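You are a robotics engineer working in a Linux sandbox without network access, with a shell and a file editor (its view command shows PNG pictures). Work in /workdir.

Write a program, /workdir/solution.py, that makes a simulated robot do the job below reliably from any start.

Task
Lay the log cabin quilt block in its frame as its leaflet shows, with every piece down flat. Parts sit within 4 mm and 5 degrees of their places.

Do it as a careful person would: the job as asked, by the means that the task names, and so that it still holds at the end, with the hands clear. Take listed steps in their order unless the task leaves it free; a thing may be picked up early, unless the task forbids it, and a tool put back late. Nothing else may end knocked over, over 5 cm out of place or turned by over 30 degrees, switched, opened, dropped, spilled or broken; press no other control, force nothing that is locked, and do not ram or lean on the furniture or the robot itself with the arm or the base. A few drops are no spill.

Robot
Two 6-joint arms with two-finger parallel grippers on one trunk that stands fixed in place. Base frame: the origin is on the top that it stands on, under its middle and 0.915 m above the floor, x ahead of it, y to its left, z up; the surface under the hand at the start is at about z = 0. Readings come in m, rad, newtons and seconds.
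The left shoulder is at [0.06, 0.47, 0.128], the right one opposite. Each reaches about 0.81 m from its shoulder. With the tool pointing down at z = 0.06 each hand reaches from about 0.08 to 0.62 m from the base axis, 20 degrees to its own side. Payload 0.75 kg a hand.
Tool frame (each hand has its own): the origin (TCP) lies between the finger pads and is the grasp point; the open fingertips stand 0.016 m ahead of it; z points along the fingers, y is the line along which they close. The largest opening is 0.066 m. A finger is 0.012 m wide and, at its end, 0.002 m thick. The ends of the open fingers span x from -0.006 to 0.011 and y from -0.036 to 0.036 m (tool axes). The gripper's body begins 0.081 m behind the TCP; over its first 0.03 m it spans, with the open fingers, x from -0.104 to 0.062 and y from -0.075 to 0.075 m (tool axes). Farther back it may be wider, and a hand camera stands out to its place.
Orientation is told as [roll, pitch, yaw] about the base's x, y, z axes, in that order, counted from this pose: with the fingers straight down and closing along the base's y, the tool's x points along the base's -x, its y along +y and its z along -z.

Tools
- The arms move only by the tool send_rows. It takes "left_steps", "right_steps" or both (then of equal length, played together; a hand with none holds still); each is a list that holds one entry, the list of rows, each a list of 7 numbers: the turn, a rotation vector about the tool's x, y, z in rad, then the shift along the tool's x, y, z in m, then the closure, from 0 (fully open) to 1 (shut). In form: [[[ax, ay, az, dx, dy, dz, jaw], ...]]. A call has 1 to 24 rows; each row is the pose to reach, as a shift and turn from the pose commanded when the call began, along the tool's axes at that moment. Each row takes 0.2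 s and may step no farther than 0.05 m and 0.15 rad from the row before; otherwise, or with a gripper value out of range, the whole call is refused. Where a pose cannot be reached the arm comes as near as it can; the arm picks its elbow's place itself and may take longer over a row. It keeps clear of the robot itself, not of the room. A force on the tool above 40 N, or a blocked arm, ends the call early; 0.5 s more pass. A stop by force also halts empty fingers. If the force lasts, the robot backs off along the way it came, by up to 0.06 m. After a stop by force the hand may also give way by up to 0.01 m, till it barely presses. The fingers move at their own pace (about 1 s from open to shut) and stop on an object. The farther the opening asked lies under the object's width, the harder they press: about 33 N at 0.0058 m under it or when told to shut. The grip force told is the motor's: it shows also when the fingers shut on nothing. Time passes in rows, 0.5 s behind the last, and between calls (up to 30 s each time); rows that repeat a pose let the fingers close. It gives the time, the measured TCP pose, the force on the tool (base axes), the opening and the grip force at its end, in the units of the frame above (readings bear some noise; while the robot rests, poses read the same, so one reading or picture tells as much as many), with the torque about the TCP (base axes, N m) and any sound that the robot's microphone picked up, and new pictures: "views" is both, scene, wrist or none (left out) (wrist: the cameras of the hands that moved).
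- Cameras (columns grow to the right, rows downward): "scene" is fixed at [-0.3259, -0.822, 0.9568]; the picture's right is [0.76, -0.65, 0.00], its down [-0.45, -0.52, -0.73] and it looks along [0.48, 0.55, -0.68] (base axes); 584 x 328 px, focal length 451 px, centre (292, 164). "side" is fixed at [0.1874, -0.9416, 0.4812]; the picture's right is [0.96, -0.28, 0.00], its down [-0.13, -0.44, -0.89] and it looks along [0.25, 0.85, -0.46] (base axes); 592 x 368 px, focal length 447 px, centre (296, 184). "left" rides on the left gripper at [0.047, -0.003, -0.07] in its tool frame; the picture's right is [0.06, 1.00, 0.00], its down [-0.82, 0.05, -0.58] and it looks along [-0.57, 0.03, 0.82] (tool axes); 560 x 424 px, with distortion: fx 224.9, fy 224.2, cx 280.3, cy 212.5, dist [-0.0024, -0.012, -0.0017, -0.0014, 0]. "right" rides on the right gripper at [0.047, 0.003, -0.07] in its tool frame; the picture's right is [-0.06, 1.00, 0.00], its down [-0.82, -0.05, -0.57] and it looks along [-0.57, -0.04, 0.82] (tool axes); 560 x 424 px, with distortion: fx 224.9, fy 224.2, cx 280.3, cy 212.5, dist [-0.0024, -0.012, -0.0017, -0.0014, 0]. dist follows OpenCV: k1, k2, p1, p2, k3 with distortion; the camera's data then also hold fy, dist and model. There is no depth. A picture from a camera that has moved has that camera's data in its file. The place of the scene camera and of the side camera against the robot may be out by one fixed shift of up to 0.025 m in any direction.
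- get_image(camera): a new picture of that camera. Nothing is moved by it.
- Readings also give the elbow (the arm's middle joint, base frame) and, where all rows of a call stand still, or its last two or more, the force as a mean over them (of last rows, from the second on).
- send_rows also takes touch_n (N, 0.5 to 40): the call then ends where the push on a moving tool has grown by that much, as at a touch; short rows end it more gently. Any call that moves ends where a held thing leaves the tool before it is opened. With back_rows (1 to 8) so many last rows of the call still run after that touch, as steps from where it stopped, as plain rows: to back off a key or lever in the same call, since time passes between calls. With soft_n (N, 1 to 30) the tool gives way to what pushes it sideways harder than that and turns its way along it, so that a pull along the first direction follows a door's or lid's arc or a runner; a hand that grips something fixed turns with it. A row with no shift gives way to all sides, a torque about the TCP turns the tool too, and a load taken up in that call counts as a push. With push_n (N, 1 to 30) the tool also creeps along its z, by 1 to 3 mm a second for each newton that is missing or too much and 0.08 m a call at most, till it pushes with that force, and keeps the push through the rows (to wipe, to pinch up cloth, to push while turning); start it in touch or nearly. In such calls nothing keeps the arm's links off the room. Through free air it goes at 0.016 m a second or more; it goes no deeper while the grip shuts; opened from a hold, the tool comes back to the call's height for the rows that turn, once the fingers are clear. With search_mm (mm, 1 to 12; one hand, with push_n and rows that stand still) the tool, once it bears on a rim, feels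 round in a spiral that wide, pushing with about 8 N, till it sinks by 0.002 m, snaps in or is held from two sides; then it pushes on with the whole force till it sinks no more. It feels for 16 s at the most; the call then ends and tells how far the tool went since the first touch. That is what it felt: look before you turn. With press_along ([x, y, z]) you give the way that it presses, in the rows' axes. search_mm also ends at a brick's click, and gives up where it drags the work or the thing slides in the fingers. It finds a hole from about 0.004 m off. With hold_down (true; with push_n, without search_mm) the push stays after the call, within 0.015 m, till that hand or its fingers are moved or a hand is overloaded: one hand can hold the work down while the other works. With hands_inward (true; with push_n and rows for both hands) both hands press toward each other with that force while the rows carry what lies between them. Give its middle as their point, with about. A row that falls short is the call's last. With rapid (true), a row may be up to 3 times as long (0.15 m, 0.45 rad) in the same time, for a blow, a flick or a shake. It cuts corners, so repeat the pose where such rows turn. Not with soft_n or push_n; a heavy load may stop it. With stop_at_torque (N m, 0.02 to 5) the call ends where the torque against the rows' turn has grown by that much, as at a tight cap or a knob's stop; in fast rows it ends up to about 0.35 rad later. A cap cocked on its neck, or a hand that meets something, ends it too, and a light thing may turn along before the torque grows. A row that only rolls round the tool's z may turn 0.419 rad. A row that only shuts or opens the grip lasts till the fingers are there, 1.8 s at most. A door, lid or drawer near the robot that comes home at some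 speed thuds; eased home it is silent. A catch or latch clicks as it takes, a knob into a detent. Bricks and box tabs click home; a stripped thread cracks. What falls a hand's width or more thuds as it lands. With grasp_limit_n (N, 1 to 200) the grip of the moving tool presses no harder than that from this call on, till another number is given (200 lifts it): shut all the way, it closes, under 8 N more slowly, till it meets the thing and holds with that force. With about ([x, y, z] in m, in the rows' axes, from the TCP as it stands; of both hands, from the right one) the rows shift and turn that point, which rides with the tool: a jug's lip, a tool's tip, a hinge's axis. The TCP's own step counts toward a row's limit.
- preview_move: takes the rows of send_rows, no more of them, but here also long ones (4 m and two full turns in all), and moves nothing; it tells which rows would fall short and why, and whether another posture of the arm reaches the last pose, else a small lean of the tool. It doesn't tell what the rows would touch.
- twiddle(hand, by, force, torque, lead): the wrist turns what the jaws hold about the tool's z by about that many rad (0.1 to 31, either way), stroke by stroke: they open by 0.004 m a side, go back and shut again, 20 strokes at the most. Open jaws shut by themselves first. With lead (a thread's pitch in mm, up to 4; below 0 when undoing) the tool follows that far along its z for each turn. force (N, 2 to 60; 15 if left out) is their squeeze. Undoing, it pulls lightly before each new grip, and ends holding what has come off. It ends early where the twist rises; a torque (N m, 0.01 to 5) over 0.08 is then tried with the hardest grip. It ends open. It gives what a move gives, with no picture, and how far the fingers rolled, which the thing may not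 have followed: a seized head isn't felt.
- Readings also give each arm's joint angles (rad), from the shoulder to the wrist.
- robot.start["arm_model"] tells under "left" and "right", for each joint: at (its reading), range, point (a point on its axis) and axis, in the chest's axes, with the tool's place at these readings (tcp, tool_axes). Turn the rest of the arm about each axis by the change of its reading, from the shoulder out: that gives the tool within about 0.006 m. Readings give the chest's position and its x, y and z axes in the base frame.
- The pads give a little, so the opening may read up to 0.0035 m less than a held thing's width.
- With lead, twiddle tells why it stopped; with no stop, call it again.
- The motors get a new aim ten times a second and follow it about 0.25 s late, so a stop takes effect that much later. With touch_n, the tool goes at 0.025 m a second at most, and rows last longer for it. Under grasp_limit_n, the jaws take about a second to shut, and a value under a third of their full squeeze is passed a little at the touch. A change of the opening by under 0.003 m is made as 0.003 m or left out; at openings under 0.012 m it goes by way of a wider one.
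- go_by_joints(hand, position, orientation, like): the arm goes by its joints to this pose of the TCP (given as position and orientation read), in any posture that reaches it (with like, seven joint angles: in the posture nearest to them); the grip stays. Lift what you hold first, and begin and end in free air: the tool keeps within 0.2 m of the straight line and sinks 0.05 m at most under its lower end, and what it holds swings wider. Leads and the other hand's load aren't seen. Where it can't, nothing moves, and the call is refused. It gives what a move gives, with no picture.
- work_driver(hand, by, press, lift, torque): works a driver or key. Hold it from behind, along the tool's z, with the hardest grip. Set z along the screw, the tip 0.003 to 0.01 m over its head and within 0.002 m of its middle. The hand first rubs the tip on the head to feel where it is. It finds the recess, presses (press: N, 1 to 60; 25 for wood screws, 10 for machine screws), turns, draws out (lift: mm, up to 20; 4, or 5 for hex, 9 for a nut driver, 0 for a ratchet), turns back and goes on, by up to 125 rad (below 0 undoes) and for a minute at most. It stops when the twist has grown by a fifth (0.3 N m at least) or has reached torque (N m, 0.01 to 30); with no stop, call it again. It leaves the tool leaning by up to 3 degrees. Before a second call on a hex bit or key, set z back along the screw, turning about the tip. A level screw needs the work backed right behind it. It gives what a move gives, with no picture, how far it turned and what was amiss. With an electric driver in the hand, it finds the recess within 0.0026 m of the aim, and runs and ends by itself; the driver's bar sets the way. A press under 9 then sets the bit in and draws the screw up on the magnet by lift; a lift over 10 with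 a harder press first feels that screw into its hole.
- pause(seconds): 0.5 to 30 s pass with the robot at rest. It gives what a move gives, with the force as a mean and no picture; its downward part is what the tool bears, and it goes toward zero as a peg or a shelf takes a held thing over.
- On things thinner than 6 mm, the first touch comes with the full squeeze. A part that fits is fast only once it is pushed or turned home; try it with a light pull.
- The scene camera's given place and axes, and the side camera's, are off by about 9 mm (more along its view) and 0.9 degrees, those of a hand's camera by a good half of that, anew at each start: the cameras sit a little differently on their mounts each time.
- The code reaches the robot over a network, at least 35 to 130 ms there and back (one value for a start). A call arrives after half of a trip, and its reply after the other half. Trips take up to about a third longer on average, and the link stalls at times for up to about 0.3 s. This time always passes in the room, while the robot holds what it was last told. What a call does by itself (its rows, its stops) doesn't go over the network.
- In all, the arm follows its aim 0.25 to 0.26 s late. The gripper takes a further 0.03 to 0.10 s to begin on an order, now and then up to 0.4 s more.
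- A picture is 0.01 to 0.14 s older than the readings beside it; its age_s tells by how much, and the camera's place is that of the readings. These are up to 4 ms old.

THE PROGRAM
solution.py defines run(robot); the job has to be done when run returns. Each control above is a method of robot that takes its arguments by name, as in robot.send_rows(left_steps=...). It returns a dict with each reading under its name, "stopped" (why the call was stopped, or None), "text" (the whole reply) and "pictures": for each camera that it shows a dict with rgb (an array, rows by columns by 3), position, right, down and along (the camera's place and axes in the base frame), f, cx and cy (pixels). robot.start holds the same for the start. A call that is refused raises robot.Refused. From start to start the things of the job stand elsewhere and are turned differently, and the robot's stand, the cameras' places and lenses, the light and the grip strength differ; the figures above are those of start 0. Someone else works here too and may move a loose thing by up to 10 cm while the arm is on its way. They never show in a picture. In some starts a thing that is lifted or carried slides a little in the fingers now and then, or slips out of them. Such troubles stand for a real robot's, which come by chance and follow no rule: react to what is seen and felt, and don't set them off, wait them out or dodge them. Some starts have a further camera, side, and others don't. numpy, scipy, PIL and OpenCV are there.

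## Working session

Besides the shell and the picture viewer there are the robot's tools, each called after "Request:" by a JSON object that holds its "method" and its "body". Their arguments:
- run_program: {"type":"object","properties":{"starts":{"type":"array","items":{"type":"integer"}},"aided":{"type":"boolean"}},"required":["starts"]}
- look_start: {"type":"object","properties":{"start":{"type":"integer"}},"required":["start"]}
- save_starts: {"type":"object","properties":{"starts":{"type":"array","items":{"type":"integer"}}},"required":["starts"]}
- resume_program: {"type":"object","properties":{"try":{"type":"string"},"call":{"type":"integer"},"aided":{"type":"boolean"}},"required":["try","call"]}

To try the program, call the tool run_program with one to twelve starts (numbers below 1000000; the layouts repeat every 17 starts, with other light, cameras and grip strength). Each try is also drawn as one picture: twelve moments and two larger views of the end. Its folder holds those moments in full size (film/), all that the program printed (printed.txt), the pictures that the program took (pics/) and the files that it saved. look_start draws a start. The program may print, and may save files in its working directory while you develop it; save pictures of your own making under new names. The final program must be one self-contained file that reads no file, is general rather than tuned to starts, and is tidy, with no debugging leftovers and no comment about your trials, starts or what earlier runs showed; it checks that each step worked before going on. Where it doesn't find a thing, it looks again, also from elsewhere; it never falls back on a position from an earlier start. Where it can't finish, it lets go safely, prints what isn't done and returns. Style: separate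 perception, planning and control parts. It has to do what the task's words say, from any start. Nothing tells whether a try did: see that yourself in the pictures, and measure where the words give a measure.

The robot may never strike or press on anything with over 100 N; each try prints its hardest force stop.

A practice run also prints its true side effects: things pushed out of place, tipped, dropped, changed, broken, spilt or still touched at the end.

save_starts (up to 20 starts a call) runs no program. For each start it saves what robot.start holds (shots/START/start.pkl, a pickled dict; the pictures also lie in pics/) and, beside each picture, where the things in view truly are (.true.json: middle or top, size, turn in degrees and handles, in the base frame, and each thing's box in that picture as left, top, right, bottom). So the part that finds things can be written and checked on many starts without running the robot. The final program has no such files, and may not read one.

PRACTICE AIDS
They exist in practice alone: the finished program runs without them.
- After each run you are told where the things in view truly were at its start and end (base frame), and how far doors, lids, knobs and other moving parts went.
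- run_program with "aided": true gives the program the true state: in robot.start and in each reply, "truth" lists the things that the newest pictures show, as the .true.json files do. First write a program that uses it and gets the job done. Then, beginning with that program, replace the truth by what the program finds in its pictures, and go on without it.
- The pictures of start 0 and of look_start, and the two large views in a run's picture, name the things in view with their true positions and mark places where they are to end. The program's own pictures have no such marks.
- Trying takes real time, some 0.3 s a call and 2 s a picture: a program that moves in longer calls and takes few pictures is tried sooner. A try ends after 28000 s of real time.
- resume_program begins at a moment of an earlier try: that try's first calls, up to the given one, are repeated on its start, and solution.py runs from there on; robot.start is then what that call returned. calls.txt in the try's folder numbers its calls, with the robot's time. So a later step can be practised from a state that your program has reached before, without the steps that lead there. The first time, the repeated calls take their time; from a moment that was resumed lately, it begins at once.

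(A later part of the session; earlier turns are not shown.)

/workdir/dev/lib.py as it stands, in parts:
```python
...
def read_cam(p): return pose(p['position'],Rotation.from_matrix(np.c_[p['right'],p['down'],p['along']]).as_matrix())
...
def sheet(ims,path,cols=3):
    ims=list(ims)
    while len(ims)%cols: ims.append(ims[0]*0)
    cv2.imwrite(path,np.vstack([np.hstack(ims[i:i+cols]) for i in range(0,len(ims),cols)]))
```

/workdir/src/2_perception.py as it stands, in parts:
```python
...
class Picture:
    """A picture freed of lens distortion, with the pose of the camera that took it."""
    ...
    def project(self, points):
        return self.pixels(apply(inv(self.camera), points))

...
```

```bash
cd /workdir && cat dev/kin.py dev/basic.py dev/lib.py dev/t1.py; cat solution.py
```

```text
import numpy as np
from scipy.spatial.transform import Rotation as Rot
R0=np.diag([-1.,1,-1])
def rot_of(o): return Rot.from_euler('xyz',o).as_matrix()@R0
IDX=[0,1,3,4,5,6]
class Kin:
    def __init__(s,start,name):
        m=start['arm_model'][name];s.at=np.array(m['at'])[IDX]
        s.pt=np.array(m['point'])[IDX]+start['chest position'];s.ax=np.array(m['axis'])[IDX];s.ax/=np.linalg.norm(s.ax,axis=1)[:,None]
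        s.tcp=np.array(m['tcp'])+start['chest position'];s.R=Rot.from_matrix(np.array(m['tool_axes']).T).as_matrix()
    def fk(s,q):
        R=np.eye(3);t=np.zeros(3);A=[];P=[]
        for a,p,d in zip(s.ax,s.pt,q-s.at):
            A.append(R@a);P.append(R@p+t)
            r=Rot.from_rotvec(a*d).as_matrix();t=t+R@(p-r@p);R=R@r
        x=R@s.tcp+t;A=np.array(A);P=np.array(P)
        return x,R@s.R,np.vstack([np.cross(A,x-P).T,A.T])
    def ik(s,p,R,q):
        q=q.copy()
        for i in range(20):
            x,r,J=s.fk(q);e=np.r_[p-x,Rot.from_matrix(R@r.T).as_rotvec()]
            q+=np.linalg.solve(J,e)
            if abs(e).max()<1e-8:break
        return q
import numpy as np, cv2, pickle
from scipy.spatial.transform import Rotation as Rot
R0=np.diag([-1.,1,-1])
def rot_of(o): return Rot.from_euler('xyz',o).as_matrix()@R0
def down(yaw,pitch=0,roll=0): return rot_of([roll,pitch,yaw])
class Arm:
    def __init__(s,robot,name):
        s.robot=robot;s.name=name;s.last=robot.start
        s.p=np.array(robot.start[name+'_position']);s.R=rot_of(robot.start[name+'_orientation']);s.jaw=0.
    def meas(s,r=None):
        r=r or s.last
        return np.array(r[s.name+'_position']),rot_of(r[s.name+'_orientation'])
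    def go(s,p=None,R=None,jaw=None,step=.03,astep=.12,hold=0,views='none',**kw):
        p=s.p if p is None else np.array(p,float);R=s.R if R is None else R
        jaw=s.jaw if jaw is None else jaw
        d=s.R.T@(p-s.p);w=Rot.from_matrix(s.R.T@R).as_rotvec()
        n=int(max(1,np.ceil(np.linalg.norm(d)/step),np.ceil(np.linalg.norm(w)/astep)))
        if n+hold>24:
            s.go(s.p+(p-s.p)/2,s.R@Rot.from_rotvec(w/2).as_matrix(),jaw,step,astep,**kw)
            return s.go(p,R,jaw,step,astep,hold,views,**kw)
        rows=[[*map(float,w*min(k,n)/n),*map(float,d*min(k,n)/n),jaw] for k in range(1,n+1+hold)]
        r=s.robot.send_rows(**{s.name+'_steps':[rows]},views=views,**kw)
        s.p,s.R,s.jaw,s.last=p,R,jaw,r
        mp,mR=s.meas()
        if 0: print(s.name,'t',r['t'],'cmd',p.round(4),'err mm',((mp-p)*1e3).round(1),'deg',np.degrees(Rot.from_matrix(mR@R.T).as_rotvec()).round(2),'F',r[s.name+'_force'],'op',r[s.name+'_opening'],r['stopped'])
        return r
import sys,pickle,glob,json,time
for _f in sorted(glob.glob('/workdir/src/[0-9]_*.py')): exec(compile(open(_f).read(),_f,'exec'))
np.set_printoptions(suppress=True,linewidth=200,precision=3)
def read_tool(r,n): return pose(r[n+'_position'],Rotation.from_euler('xyz',r[n+'_orientation']).as_matrix())@FINGERS_DOWN
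def read_cam(p): return pose(p['position'],Rotation.from_matrix(np.c_[p['right'],p['down'],p['along']]).as_matrix())
def draw(pic,bodies,measured=None,z=2,text=''):
    im=np.clip(pic.rgb[...,::-1]*(.6+.4*pic.clear[...,None]),0,255).astype(np.uint8)
    im=cv2.resize(im,None,fx=z,fy=z,interpolation=cv2.INTER_CUBIC)
    e=Edges(pic,bodies,measured or bodies)
    if len(e.point):
        o,s=e.offsets(2)
        for p,a,b,al in zip(e.pixel,o,s,e.alone):
            c=((0,255,0) if al else (255,255,0)) if abs(a)<(1 if al else 2) and b>9 else (0,0,255)
            cv2.circle(im,tuple(np.int32((p+.5)*z*16-8).tolist()),int(z*10),c,-1,cv2.LINE_AA,4)
    im=np.ascontiguousarray(im[::-1,::-1]);cv2.putText(im,text,(5,18),0,.5,(0,255,255),1,cv2.LINE_AA)
    return im
def sheet(ims,path,cols=3):
    ims=list(ims)
    while len(ims)%cols: ims.append(ims[0]*0)
    cv2.imwrite(path,np.vstack([np.hstack(ims[i:i+cols]) for i in range(0,len(ims),cols)]))
exec(open('/workdir/dev/lib.py').read())
ims=[]
for i in range(17):
    r=pickle.load(open(f'shots/{i}/start.pkl','rb'))
    T={}
    for f in glob.glob(f'shots/{i}/pics/*.true.json'):
        for t in json.load(open(f))['things']: T[t['name']]=t
    for n in('left','right'):
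        t0=time.time();p=r['pictures'][n];tool=read_tool(r,n);nom=inv(tool)@read_cam(p)
        pic=Picture(p,table_white(p['rgb']),read_cam(p));X,q=calibrate_mount([(pic,r[n+'_opening'])],nom);t1=time.time()
        pic.camera=tool@X;pic.hide_fingers(X,r[n+'_opening'])
        F=Frame();t=T['quilt block frame'];F.pose=level(t['centre'][:2]+[0],t['yaw']*DEG);P=[Piece(e) for e in PATTERN]
        for b in P: b.pose=level(T[b.name]['centre'][:2]+[TRAY_FLOOR+b.size[2]/2],T[b.name]['yaw']*DEG)
        sp={None:spread(5,5,2.5,1.5),F:spread(.5,0,0,.4)};sp.update({b:spread(.5,0,0,.4) for b in P})
        f=Fit(pic,[F]+P,sp,tool[:3,3]).search(None,30).search(None,10).refine()
        print(i,n[0],(X-nom)[:3,3]*1e3,round(q,2),(f.moved[None]*sp[None]/spread(1,1,1,1)).round(1),np.round(f.support(F,*P),2),round(t1-t0,2),round(time.time()-t1,2))
        ims.append(draw(pic,[F]+P,z=1,text=f'{i}'))
sheet(ims[:12],'v/r.png',4)
import numpy as np, cv2, pickle
from scipy.spatial.transform import Rotation as Rot
R0=np.diag([-1.,1,-1])
def rot_of(o): return Rot.from_euler('xyz',o).as_matrix()@R0
def down(yaw,pitch=0,roll=0): return rot_of([roll,pitch,yaw])
class Arm:
    def __init__(s,robot,name):
        s.robot=robot;s.name=name;s.last=robot.start
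        s.p=np.array(robot.start[name+'_position']);s.R=rot_of(robot.start[name+'_orientation']);s.jaw=0.
    def meas(s,r=None):
        r=r or s.last
        return np.array(r[s.name+'_position']),rot_of(r[s.name+'_orientation'])
    def go(s,p=None,R=None,jaw=None,step=.03,astep=.12,hold=0,views='none',**kw):
        p=s.p if p is None else np.array(p,float);R=s.R if R is None else R
        jaw=s.jaw if jaw is None else jaw
        d=s.R.T@(p-s.p);w=Rot.from_matrix(s.R.T@R).as_rotvec()
        n=int(max(1,np.ceil(np.linalg.norm(d)/step),np.ceil(np.linalg.norm(w)/astep)))
        if n+hold>24:
            s.go(s.p+(p-s.p)/2,s.R@Rot.from_rotvec(w/2).as_matrix(),jaw,step,astep,**kw)
            return s.go(p,R,jaw,step,astep,hold,views,**kw)
        rows=[[*map(float,w*min(k,n)/n),*map(float,d*min(k,n)/n),jaw] for k in range(1,n+1+hold)]
        r=s.robot.send_rows(**{s.name+'_steps':[rows]},views=views,**kw)
        s.p,s.R,s.jaw,s.last=p,R,jaw,r
        mp,mR=s.meas()
        if 0: print(s.name,'t',r['t'],'cmd',p.round(4),'err mm',((mp-p)*1e3).round(1),'deg',np.degrees(Rot.from_matrix(mR@R.T).as_rotvec()).round(2),'F',r[s.name+'_force'],'op',r[s.name+'_opening'],r['stopped'])
        return r
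def run(robot):
    A={n:Arm(robot,n) for n in('left','right')}
    T={t['name']:t for t in robot.start['truth']}
    out=[];rng=np.random.default_rng(0)
    def rec(a,r,tag):
        out.append(dict(arm=a.name,tag=tag,p=a.p.copy(),R=a.R.copy(),r=r))
        if r['stopped'] or 'out of reach' in r['text']: print(tag,r['text'])
    rec(A['left'],robot.start,'start')
    for n,p0 in(('left',[.25,.22,.2]),('right',[.25,-.25,.2])):
        a=A[n];r=robot.go_by_joints(hand=n,position=p0,orientation=[0,0,0]);a.p,a.R=np.array(p0),down(0);rec(a,r,'joints')
    c=np.array(T['quilt block frame']['centre'])*[1,1,0]
    def wig(a,p,yaw,n=12):
        rec(a,a.go(p,down(yaw),views='wrist'),'station')
        for i in range(n):
            rec(a,a.go(p+rng.uniform(-.022,.022,3),Rot.from_rotvec(rng.uniform(-.03,.03,3)).as_matrix()@down(yaw)),'wig')
    a=A['left']
    for p in([.12,.24,.16],[.25,.3,.09],[.25,.12,.09],[.25,-.03,.09]): wig(a,np.array(p),0)
    rec(a,a.go([.25,.25,.2],down(0)),'park')
    a=A['right']
    rec(a,a.go([.25,-.4,.2],down(0),views='wrist'),'station')
    for p in([.22,-.48,.1],[.38,-.42,.1],[.28,-.3,.1]): wig(a,np.array(p),0)
    for d,yaw in(([0,-.09,.09],0),([0,.09,.09],0),([.09,0,.09],1.57),([-.09,0,.09],1.57)): wig(a,c+d,yaw)
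    for d in([-.06,-.085,.065],[-.06,-.05,.06],[-.06,-.12,.06],[.085,-.085,.06],[.085,.085,.06],[-.06,.085,.06]):
        rec(a,a.go(c+d,down(0),views='wrist'),'close')
    pickle.dump(out,open('out.pkl','wb'))
```

View /workdir/start0/pics/000_scene.png

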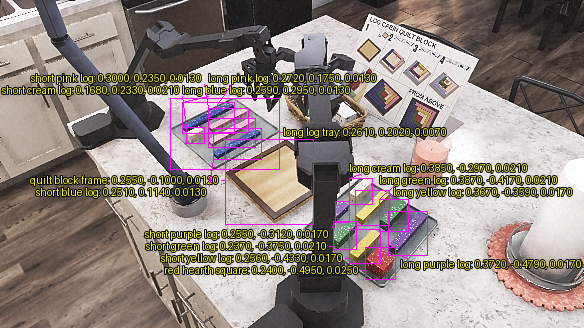

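```bash
cd /workdir && ls -lt v | head -30; cat shots/0/pics/*scene.true.json | head -c 3000; python3 - <<'E'
import pickle
r=pickle.load(open('shots/0/start.pkl','rb'))
print(r.keys()); print(r['text']); print({k:(v if k!='rgb' else v.shape) for k,v in r['pictures']['left'].items()})
print(r['arm_model']['right'])
E
```

```text
total 17264
-rw-r--r-- 1 agent agent 4631952 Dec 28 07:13 r.png
-rw-r--r-- 1 agent agent  457487 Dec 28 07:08 p.png
-rw-r--r-- 1 agent agent 2946090 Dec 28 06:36 side1.png
-rw-r--r-- 1 agent agent 3215701 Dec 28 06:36 side0.png
-rw-r--r-- 1 agent agent 2984716 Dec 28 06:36 scene1.png
-rw-r--r-- 1 agent agent 3429061 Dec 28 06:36 scene0.png
{"time_s": 0.0, "things": [{"name": "quilt block frame", "centre": [0.255, -0.1, 0.012], "size": [0.236, 0.236, 0.023], "yaw": -1.0, "tilt": 0, "foot_top_z": [0.0, 0.023], "box": [225, 139, 313, 224]}, {"name": "long blue log", "centre": [0.259, 0.295, 0.013], "size": [0.2, 0.024, 0.015], "yaw": 1.0, "tilt": 0, "foot_top_z": [0.005, 0.02], "box": [182, 102, 234, 133]}, {"name": "short blue log", "centre": [0.251, 0.114, 0.013], "size": [0.174, 0.024, 0.015], "yaw": 1.0, "tilt": 0, "foot_top_z": [0.005, 0.02], "box": [213, 128, 261, 159]}, {"name": "long pink log", "centre": [0.272, 0.175, 0.013], "size": [0.174, 0.024, 0.015], "yaw": 1.0, "tilt": 0, "foot_top_z": [0.005, 0.02], "box": [208, 118, 255, 147]}, {"name": "short pink log", "centre": [0.3, 0.235, 0.013], "size": [0.15, 0.024, 0.015], "yaw": 1.0, "tilt": 0, "foot_top_z": [0.005, 0.02], "box": [208, 108, 248, 132]}, {"name": "long purple log", "centre": [0.372, -0.479, 0.017], "size": [0.15, 0.024, 0.023], "yaw": 7.0, "tilt": 0, "foot_top_z": [0.005, 0.028], "box": [388, 211, 427, 255]}, {"name": "short purple log", "centre": [0.255, -0.312, 0.017], "size":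 [0.124, 0.024, 0.023], "yaw": 7.0, "tilt": 0, "foot_top_z": [0.005, 0.028], "box": [335, 201, 349, 222]}, {"name": "long yellow log", "centre": [0.367, -0.359, 0.017], "size": [0.124, 0.024, 0.023], "yaw": 7.0, "tilt": 0, "foot_top_z": [0.005, 0.028], "box": [355, 190, 389, 225]}, {"name": "short yellow log", "centre": [0.256, -0.433, 0.017], "size": [0.1, 0.024, 0.023], "yaw": 7.0, "tilt": 0, "foot_top_z": [0.005, 0.028], "box": [349, 229, 380, 263]}, {"name": "long green log", "centre": [0.387, -0.417, 0.021], "size": [0.1, 0.024, 0.031], "yaw": 7.0, "tilt": 0, "foot_top_z": [0.005, 0.036], "box": [379, 199, 408, 231]}, {"name": "short green log", "centre": [0.237, -0.375, 0.021], "size": [0.074, 0.024, 0.031], "yaw": 7.0, "tilt": 0, "foot_top_z": [0.005, 0.036], "box": [333, 221, 356, 249]}, {"name": "long cream log", "centre": [0.385, -0.297, 0.021], "size": [0.074, 0.024, 0.031], "yaw": 7.0, "tilt": 0, "foot_top_z": [0.005, 0.036], "box": [349, 178, 372, 204]}, {"name": "short cream log", "centre": [0.168, 0.233, 0.021], "size": [0.05, 0.024, 0.031], "yaw": 1.0, "tilt": 0, "foot_top_z": [0.005, 0.036], "box": [186, 127, 204, 143]}, {"name": "red hearth square", "centre": [0.24, -0.495, 0.025], "size": [0.05, 0.05, 0.039], "yaw": 7.0, "tilt": 0, "foot_top_z": [0.005, 0.044], "box": [365, 247, 395, 279]}, {"name": "long log tray", "centre": [0.261, 0.202, 0.007], "size": [0.26, 0.27, 0.014], "yaw": -89.0, "tilt": 0, "foot_top_z": [0.0, 0.014], "box": [170, 98, 279, 169]}, {"name": "cocoa packet", "centre": [0.511, -0.034, 0.01], "size": [0.062, 0.045, 0.009], "yaw": -98.0, "tilt": 0, "foot_top_z": [0.005, 0.014]}]}dict_keys(['stopped', 'text', 't', 'left_position', 'left_orientation', 'left_force', 'left_wrist_torque', 'left_opening', 'left_finger_force', 'left_joint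 angles', 'left_elbow', 'right_position', 'right_orientation', 'right_force', 'right_wrist_torque', 'right_opening', 'right_finger_force', 'right_joint angles', 'right_elbow', 'chest position', 'chest axes', 'pictures', 'arm_model'])
t: 0.0
left_position: [0.2899, 0.0106, 0.2157]
left_orientation: [0.012, 0.009, -0.002]
left_force: [0.2, -0.2, -0.8]
left_wrist_torque: [0.03, -0.02, 0.01]
left_opening: 0.066
left_finger_force: 0.1
left_joint angles: [1.107, 0.649, 0.0, 0.637, 0.002, 1.871, 1.105]
left_elbow: [0.162, 0.2661, 0.331]
right_position: [0.2873, -0.2073, 0.2826]
right_orientation: [-0.007, 0.005, 0.002]
right_force: [-0.1, -0.5, 0.6]
right_wrist_torque: [0.02, 0.01, -0.02]
right_opening: 0.066
right_finger_force: 0.1
right_joint angles: [0.857, -0.017, 0.0, 1.41, 0.0, 1.759, 0.855]
right_elbow: [0.095, -0.429, 0.429]
chest position: [0.0001, 0.0, 0.1282]
chest axes: [[1.0, -0.0002, 0.0], [0.0002, 1.0, 0.0], [0.0, 0.0, 1.0]]
{'position': array([0.2422, 0.0074, 0.2864]), 'right': array([-0.0577,  0.9982,  0.0123]), 'down': array([0.8215, 0.0404, 0.5686]), 'along': array([ 0.5672,  0.0429, -0.8225]), 'f': 224.9, 'cx': 280.3, 'cy': 212.5, 'fy': 224.2, 'dist': array([-0.0024, -0.012 , -0.0017, -0.0014,  0.    ]), 'model': 'radial', 'age_s': 0.043, 'rgb': (424, 560, 3)}
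{'at': [0.85713, -0.01745, 0.0, 1.40953, 0.00017, 1.75982, 0.85521], 'range': [[-3.05433, 3.05433], [-1.81514, 1.22173], [0.0, 0.0], [0.03491, 3.10669], [-3.05433, 3.05433], [-1.8326, 2.19911], [-3.05433, 3.05433]], 'point': [[0.06, -0.47, -0.048], [0.06, -0.47, 0.0], [0.06, -0.47, 0.0], [0.0955, -0.429, 0.301], [0.2244, -0.2802, 0.3366], [0.2888, -0.2058, 0.3544], [0.2881, -0.2066, 0.2497]], 'axis': [[0.0, 0.0, 1.0], [-0.756, 0.6546, 0.0], [0.0, 0.0, 0.0], [-0.756, 0.6546, 0.0], [0.6442, 0.7439, 0.1779], [-0.756, 0.6546, 0.0002], [-0.0068, -0.0075, -0.9999]], 'slides': [False, False, False, False, False, False, False], 'tcp': [0.2875, -0.2073, 0.1547], 'tool_axes': [[-1.0, -0.0012, 0.006], [-0.0012, 1.0, -0.0075], [-0.006, -0.0075, -1.0]]}
```

```bash
cd /workdir && cat > dev/leaf.py <<'E'
exec(open('/workdir/dev/lib.py').read())
ims=[]
for i in range(17):
    r=pickle.load(open(f'shots/{i}/start.pkl','rb'))
    p=r['pictures']['scene'];pic=Picture(p,np.ones(3)*200,read_cam(p))
    c=pic.project(np.array([[.74,-.03,.1]]))[0]
    M=np.array([[2.2,0,190-2.2*c[0]],[0,2.2,165-2.2*c[1]]])
    im=cv2.warpAffine(p['rgb'][...,::-1],M,(380,330),flags=cv2.INTER_CUBIC);cv2.putText(im,str(i),(5,18),0,.6,(0,255,255),2)
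    ims.append(im)
sheet(ims,'v/leaf.png',5)
E
python3 dev/leaf.py; ls runs/003_start3/pics runs/004_start3/pics
```

```text
runs/003_start3/pics:
000_left.json
000_left.png
000_right.json
000_right.png
000_scene.json
000_scene.png
000_side.json
000_side.png
001_left.json
001_left.png
001_scene.json
001_scene.png
002_right.json
002_right.png
003_right.json
003_right.png
004_right.json
004_right.png
005_right.json
005_right.png
007_right.json
007_right.png
008_right.json
008_right.png
008_scene.json
008_scene.png

runs/004_start3/pics:
000_left.json
000_left.png
000_right.json
000_right.png
000_scene.json
000_scene.png
000_side.json
000_side.png
003_right.json
003_right.png
005_right.json
005_right.png
006_right.json
006_right.png
008_right.json
008_right.png
009_right.json
009_right.png
011_right.json
011_right.pngTraceback (most recent call last):
  File "/workdir/dev/leaf.py", line 5, in <module>
    p=r['pictures']['scene'];pic=Picture(p,np.ones(3)*200,read_cam(p))
                                 ~~~~~~~^^^^^^^^^^^^^^^^^^^^^^^^^^^^^^
  File "/workdir/src/2_perception.py", line 60, in __init__
    self._hsv = cv2.cvtColor(np.maximum(cv2.GaussianBlur(self.rgb, (0, 0), 0.8), 1) / white,
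                ~~~~~~~~~~~~^^^^^^^^^^^^^^^^^^^^^^^^^^^^^^^^^^^^^^^^^^^^^^^^^^^^^^^^^^^^^^^^
                             cv2.COLOR_RGB2HSV)
                             ^^^^^^^^^^^^^^^^^^
cv2.error: OpenCV(4.12.0) /io/opencv/modules/imgproc/src/color.simd_helpers.hpp:94: error: (-2:Unspecified error) in function 'cv::impl::{anonymous}::CvtHelper<VScn, VDcn, VDepth, sizePolicy>::CvtHelper(cv::InputArray, cv::OutputArray, int) [with VScn = cv::impl::{anonymous}::Set<3, 4>; VDcn = cv::impl::{anonymous}::Set<3>; VDepth = cv::impl::{anonymous}::Set<0, 5>; cv::impl::{anonymous}::SizePolicy sizePolicy = cv::impl::<unnamed>::NONE; cv::InputArray = const cv::_InputArray&; cv::OutputArray = const cv::_OutputArray&]'
> Unsupported depth of input image:
>     'VDepth::contains(depth)'
> where
>     'depth' is 6 (CV_64F)
```

View /workdir/v/leaf.png

```text
The path /workdir/v/leaf.png does not exist. Please provide a valid path.
```

```bash
cd /workdir && sed -i 's/np.ones(3)\*200/np.float32([200,200,200])/' dev/leaf.py && python3 dev/leaf.py
```

```text
(no output)
```

View /workdir/v/leaf.png

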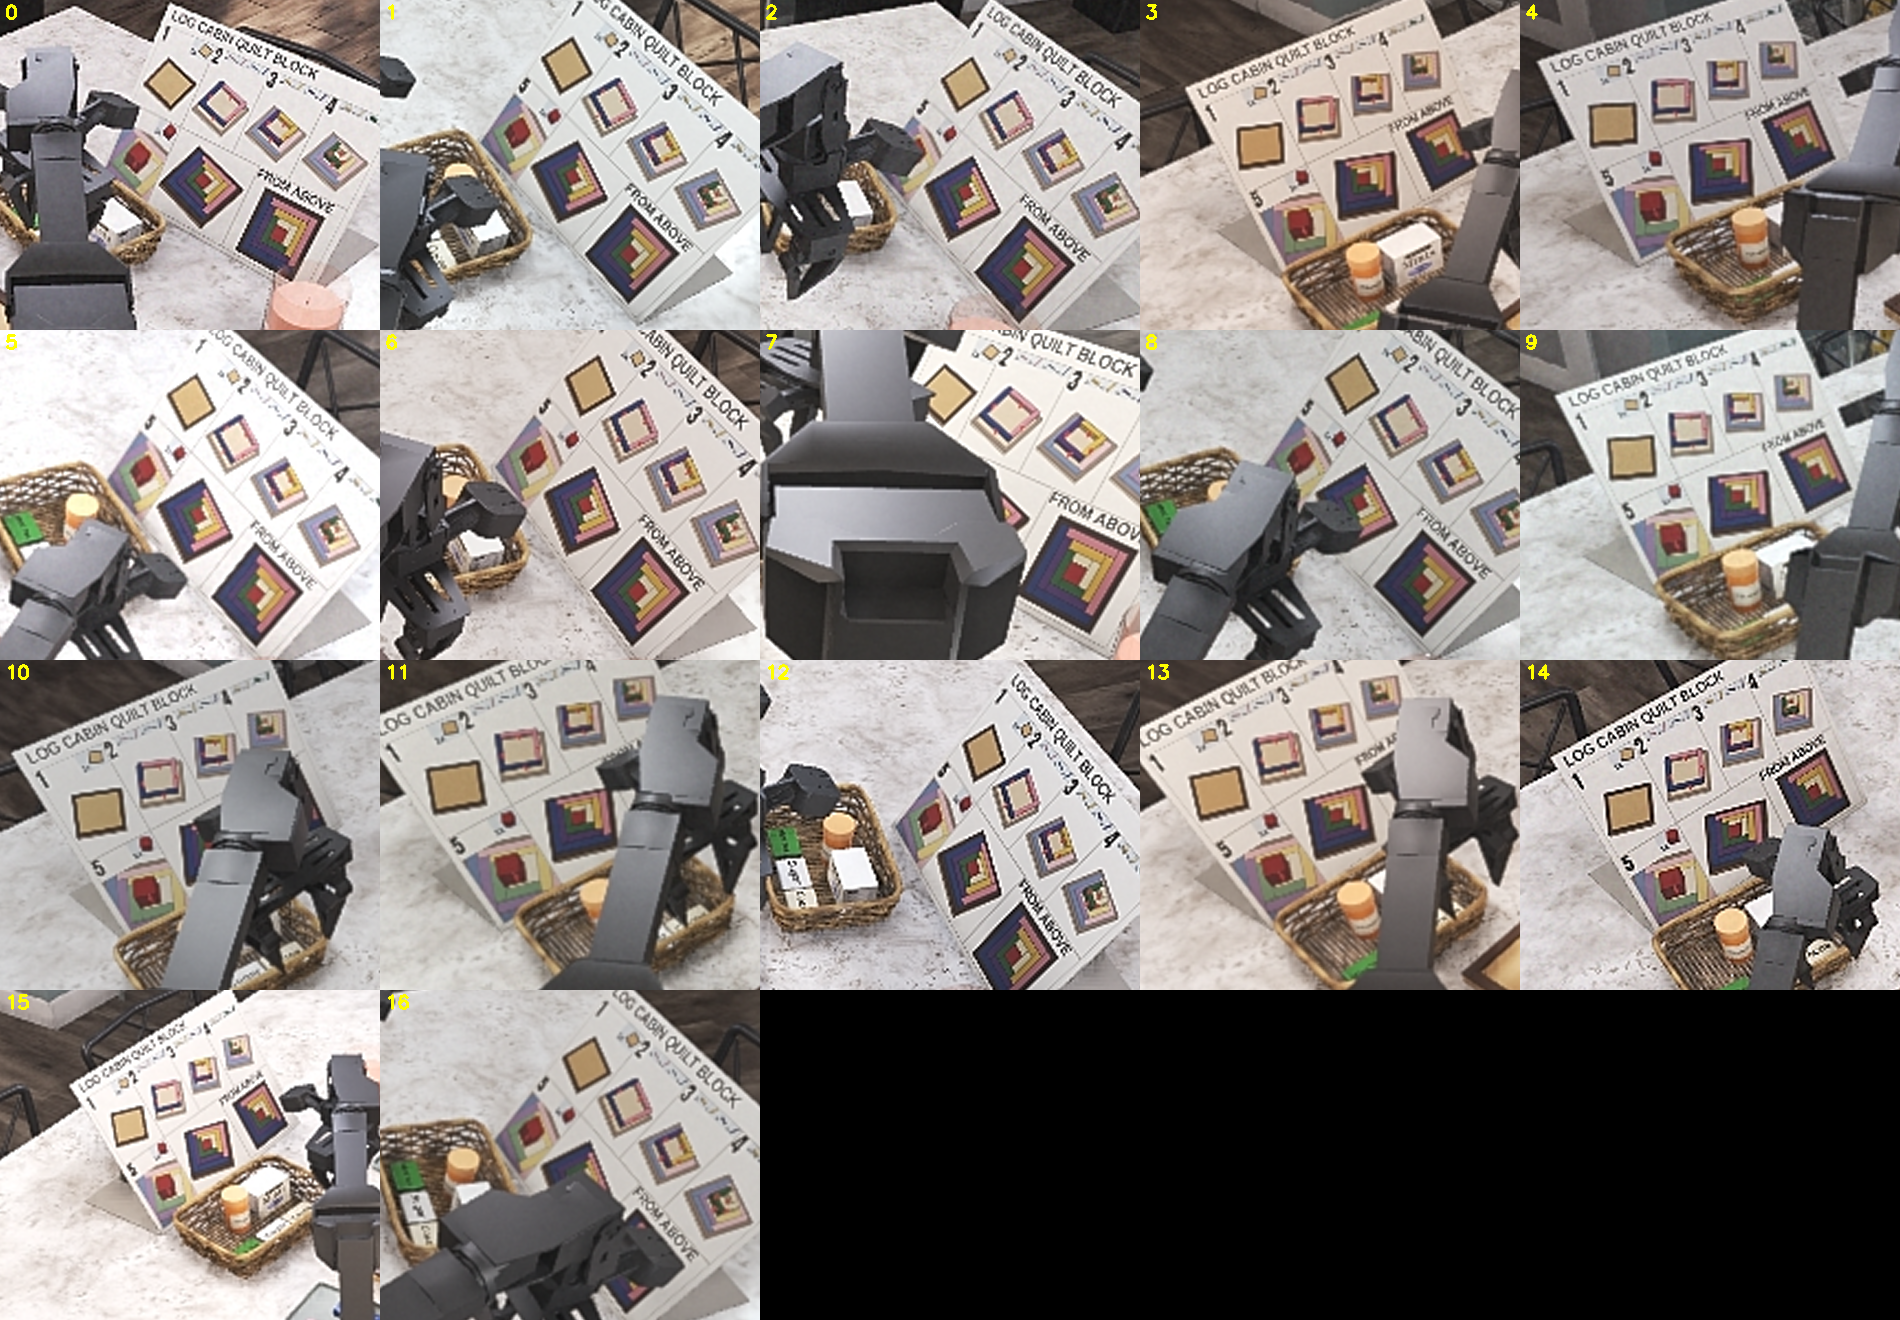

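```bash
cd /workdir && python3 - <<'E'
import json,glob
for i in range(17):
    T={}
    for f in glob.glob(f'shots/{i}/pics/*.true.json'):
        for t in json.load(open(f))['things']: T[t['name']]=t
    t=T['quilt block frame'];print(i,t['centre'],t['yaw'],t['size'],[ (k,v['yaw']) for k,v in T.items() if 'tray' in k], T['long blue log']['yaw'],T['red hearth square']['yaw'])
E
python3 - <<'E'
import cv2,numpy as np
ims=[cv2.imread(f'/workdir/runs/004_start3/pics/{k}_right.png')[::-1,::-1] for k in('005','006','008','009')]
cv2.imwrite('/workdir/v/l2.png',cv2.resize(np.vstack([np.hstack(ims[:2]),np.hstack(ims[2:])]),None,fx=1.6,fy=1.6,interpolation=cv2.INTER_CUBIC))
E
```

```text
0 [0.255, -0.1, 0.012] -1.0 [0.236, 0.236, 0.023] [('long log tray', -89.0)] 1.0 7.0
1 [0.287, -0.096, 0.012] -9.0 [0.236, 0.236, 0.023] [] 1.0 -1.0
2 [0.213, -0.119, 0.012] -88.0 [0.236, 0.236, 0.023] [('short log tray', -79.0)] -10.0 11.0
3 [0.291, -0.122, 0.012] -89.0 [0.236, 0.236, 0.023] [('long log tray', -80.0)] 10.0 -6.0
4 [0.244, -0.083, 0.012] -96.0 [0.236, 0.236, 0.023] [('short log tray', -80.0), ('long log tray', -90.0)] 0.0 10.0
5 [0.27, -0.075, 0.012] -89.0 [0.236, 0.236, 0.023] [('short log tray', -89.0), ('long log tray', -87.0)] 3.0 1.0
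6 [0.262, -0.09, 0.012] 10.0 [0.236, 0.236, 0.023] [('long log tray', -89.0), ('short log tray', -80.0)] 1.0 10.0
7 [0.246, -0.075, 0.012] -92.0 [0.236, 0.236, 0.023] [] -5.0 -12.0
8 [0.24, -0.078, 0.012] -94.0 [0.236, 0.236, 0.023] [('long log tray', -89.0)] 1.0 18.0
9 [0.243, -0.129, 0.012] 7.0 [0.236, 0.236, 0.023] [('short log tray', -87.0), ('long log tray', -89.0)] 1.0 3.0
10 [0.219, -0.059, 0.012] -179.0 [0.236, 0.236, 0.023] [('short log tray', -89.0), ('long log tray', -98.0)] -8.0 1.0
11 [0.226, -0.076, 0.012] -93.0 [0.236, 0.236, 0.023] [] -5.0 23.0
12 [0.283, -0.09, 0.012] -101.0 [0.236, 0.236, 0.023] [] -8.0 -1.0
13 [0.294, -0.08, 0.012] -92.0 [0.236, 0.236, 0.023] [('short log tray', -89.0)] 7.0 1.0
14 [0.247, -0.1, 0.012] 169.0 [0.236, 0.236, 0.023] [] -11.0 7.0
15 [0.244, -0.08, 0.012] -86.0 [0.236, 0.236, 0.023] [] 2.0 1.0
16 [0.217, -0.081, 0.012] -99.0 [0.236, 0.236, 0.023] [('short log tray', -82.0)] 14.0 8.0
```

View /workdir/v/l2.png

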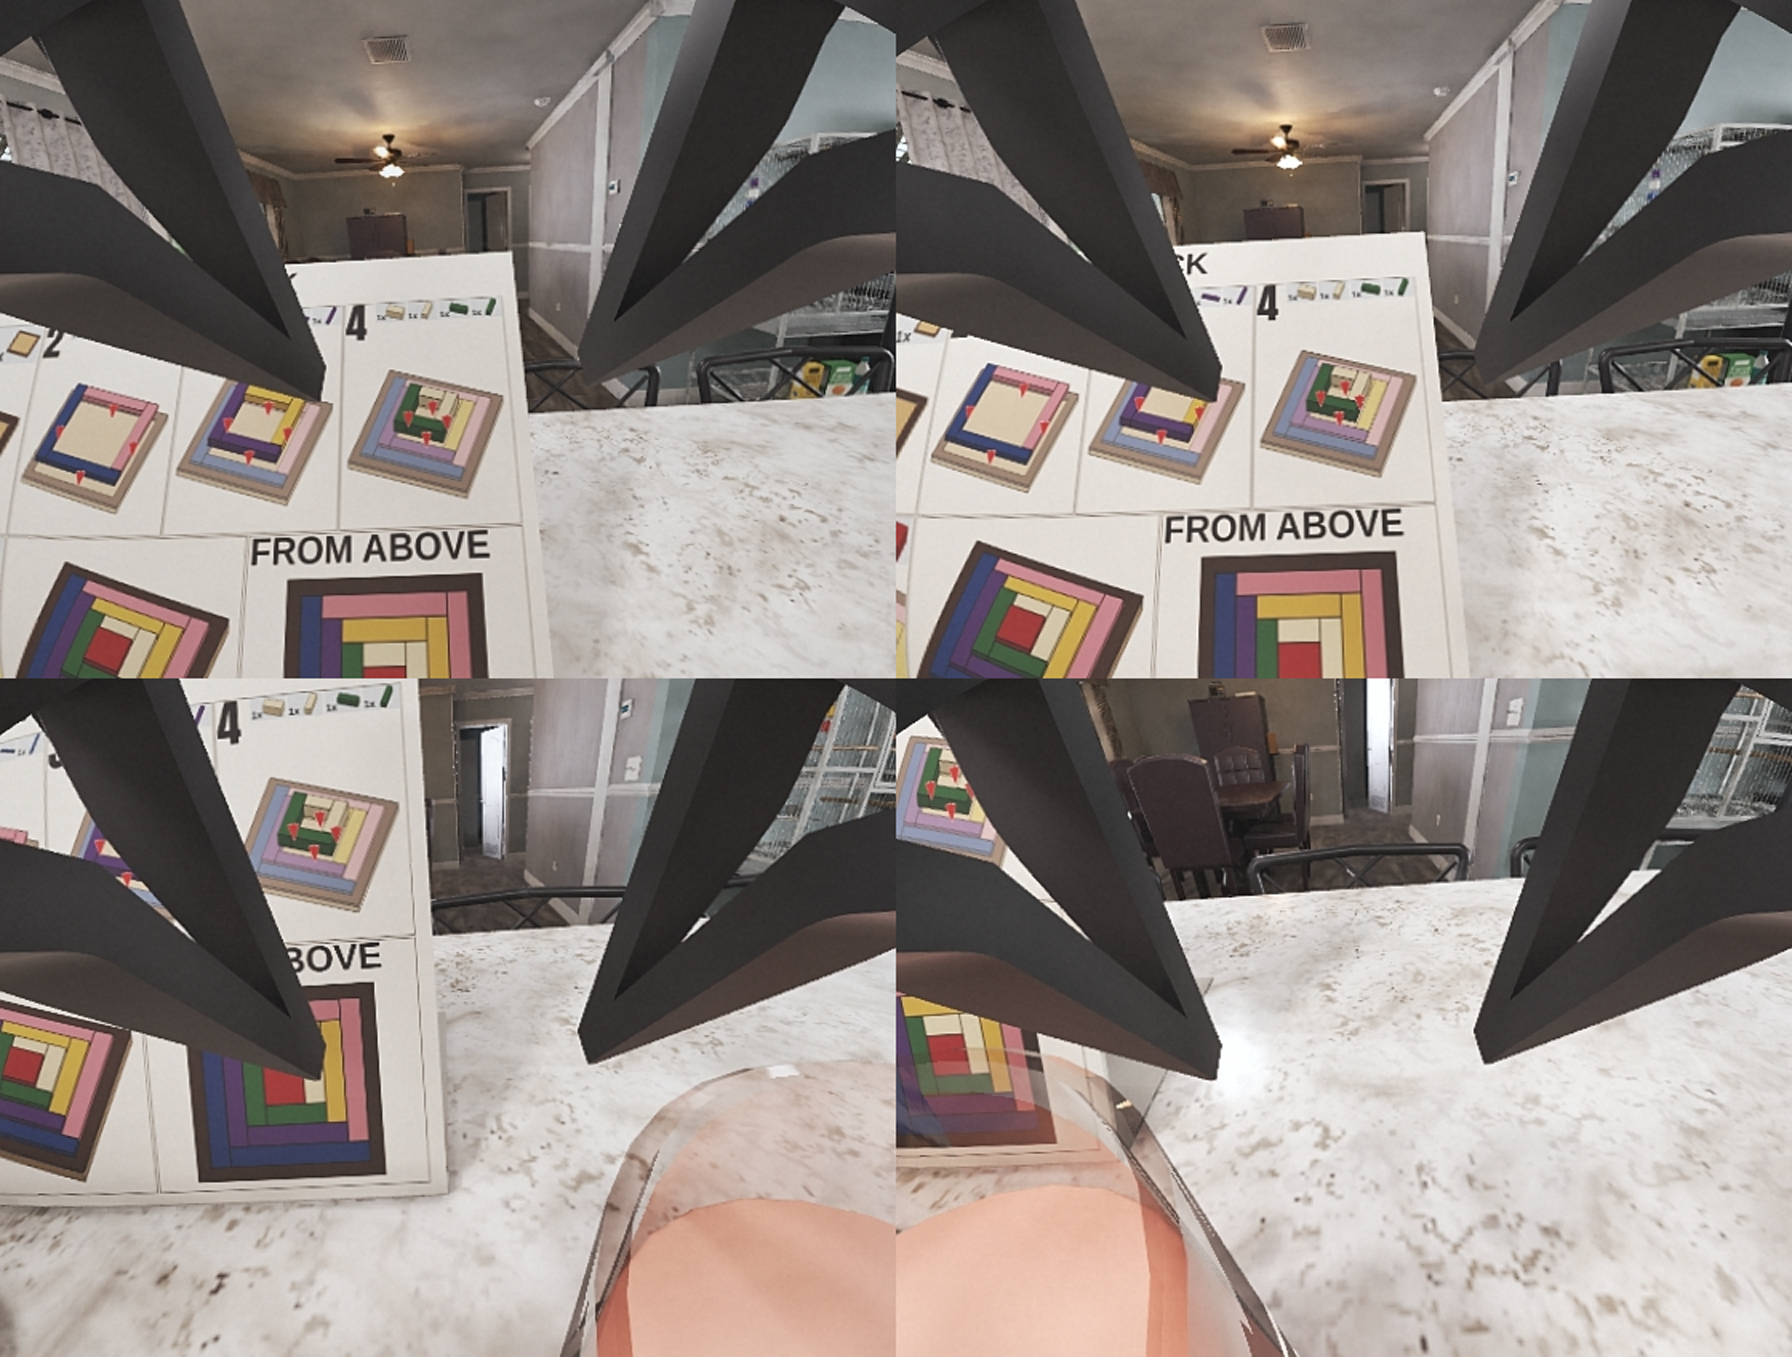

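```bash
cd /workdir && python3 - <<'E'
import pickle,numpy as np
for o in pickle.load(open('runs/006_start0/out.pkl','rb')):
    if o['tag']=='jaw': print(o['r']['right_opening'],o['r']['left_opening'],o['r']['t'],list(o.keys()))
E
ls runs/006_start0 runs/007_start0; head -20 runs/006_start0/calls.txt; grep -n "jaw" runs/006_start0/*.py | head; nproc; df -h /workdir | tail -1
```

```text
0.05 0.066 116.3 ['tag', 'p', 'R', 'r']
0.033 0.066 118.0 ['tag', 'p', 'R', 'r']
0.024 0.066 119.8 ['tag', 'p', 'R', 'r']
0.0129 0.066 121.6 ['tag', 'p', 'R', 'r']
0.0 0.066 123.3 ['tag', 'p', 'R', 'r']
0.066 0.066 125.7 ['tag', 'p', 'R', 'r']
runs/006_start0:
calls.txt
film
film.png
out.pkl
pics
printed.txt
solution.py

runs/007_start0:
calls.txt
film
film.png
out.pkl
pics
printed.txt
solution.py
1 2.2 s send_rows
2 3.3 s go_by_joints
3 4.1 s send_rows
4 4.8 s send_rows
5 5.6 s send_rows
6 6.3 s send_rows
7 7.1 s send_rows
8 7.8 s send_rows
9 8.6 s send_rows
10 9.3 s send_rows
11 10.1 s send_rows
12 10.8 s send_rows
13 11.6 s send_rows
14 12.3 s send_rows
15 13.1 s send_rows
16 13.9 s send_rows
17 14.7 s send_rows
18 15.5 s send_rows
19 16.2 s send_rows
20 17.0 s send_rows
9:        s.p=np.array(robot.start[name+'_position']);s.R=rot_of(robot.start[name+'_orientation']);s.jaw=0.
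13:    def go(s,p=None,R=None,jaw=None,step=.03,astep=.12,hold=0,views='none',**kw):
15:        jaw=s.jaw if jaw is None else jaw
19:            s.go(s.p+(p-s.p)/2,s.R@Rot.from_rotvec(w/2).as_matrix(),jaw,step,astep,**kw)
20:            return s.go(p,R,jaw,step,astep,hold,views,**kw)
21:        rows=[[*map(float,w*min(k,n)/n),*map(float,d*min(k,n)/n),jaw] for k in range(1,n+1+hold)]
23:        s.p,s.R,s.jaw,s.last=p,R,jaw,r
55:        rec(R.go(jaw=j,hold=4,views='wrist'),'jaw')
2
/dev/vda        252G  1.7G   80G   3% /
```

```bash
cd /workdir && sed -n 50,58p runs/006_start0/solution.py; ls runs/006_start0/pics | head -30
```

```text
    rec(robot.pause(seconds=3),'pause')
    for yaw in [-1.57,0,1.57,3.14]:
        rec(R.go(c*[1,1,0]+[0,0,.1]-.03*np.array([np.cos(yaw),np.sin(yaw),0]),down(yaw),views='wrist'),'yaw')
    R.go(R=down(1.57));R.go(R=down(0))
    for j in [.25,.5,.63,.8,1,0]:
        rec(R.go(jaw=j,hold=4,views='wrist'),'jaw')
    pickle.dump(out,open('out.pkl','wb'))
000_left.json
000_left.png
000_right.json
000_right.png
000_scene.json
000_scene.png
000_side.json
000_side.png
003_right.json
003_right.png
004_right.json
004_right.png
007_right.json
007_right.png
009_right.json
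009_right.png
011_right.json
011_right.png
013_right.json
013_right.png
016_right.json
016_right.png
018_right.json
018_right.png
020_right.json
020_right.png
023_right.json
023_right.png
025_right.json
025_right.png
```

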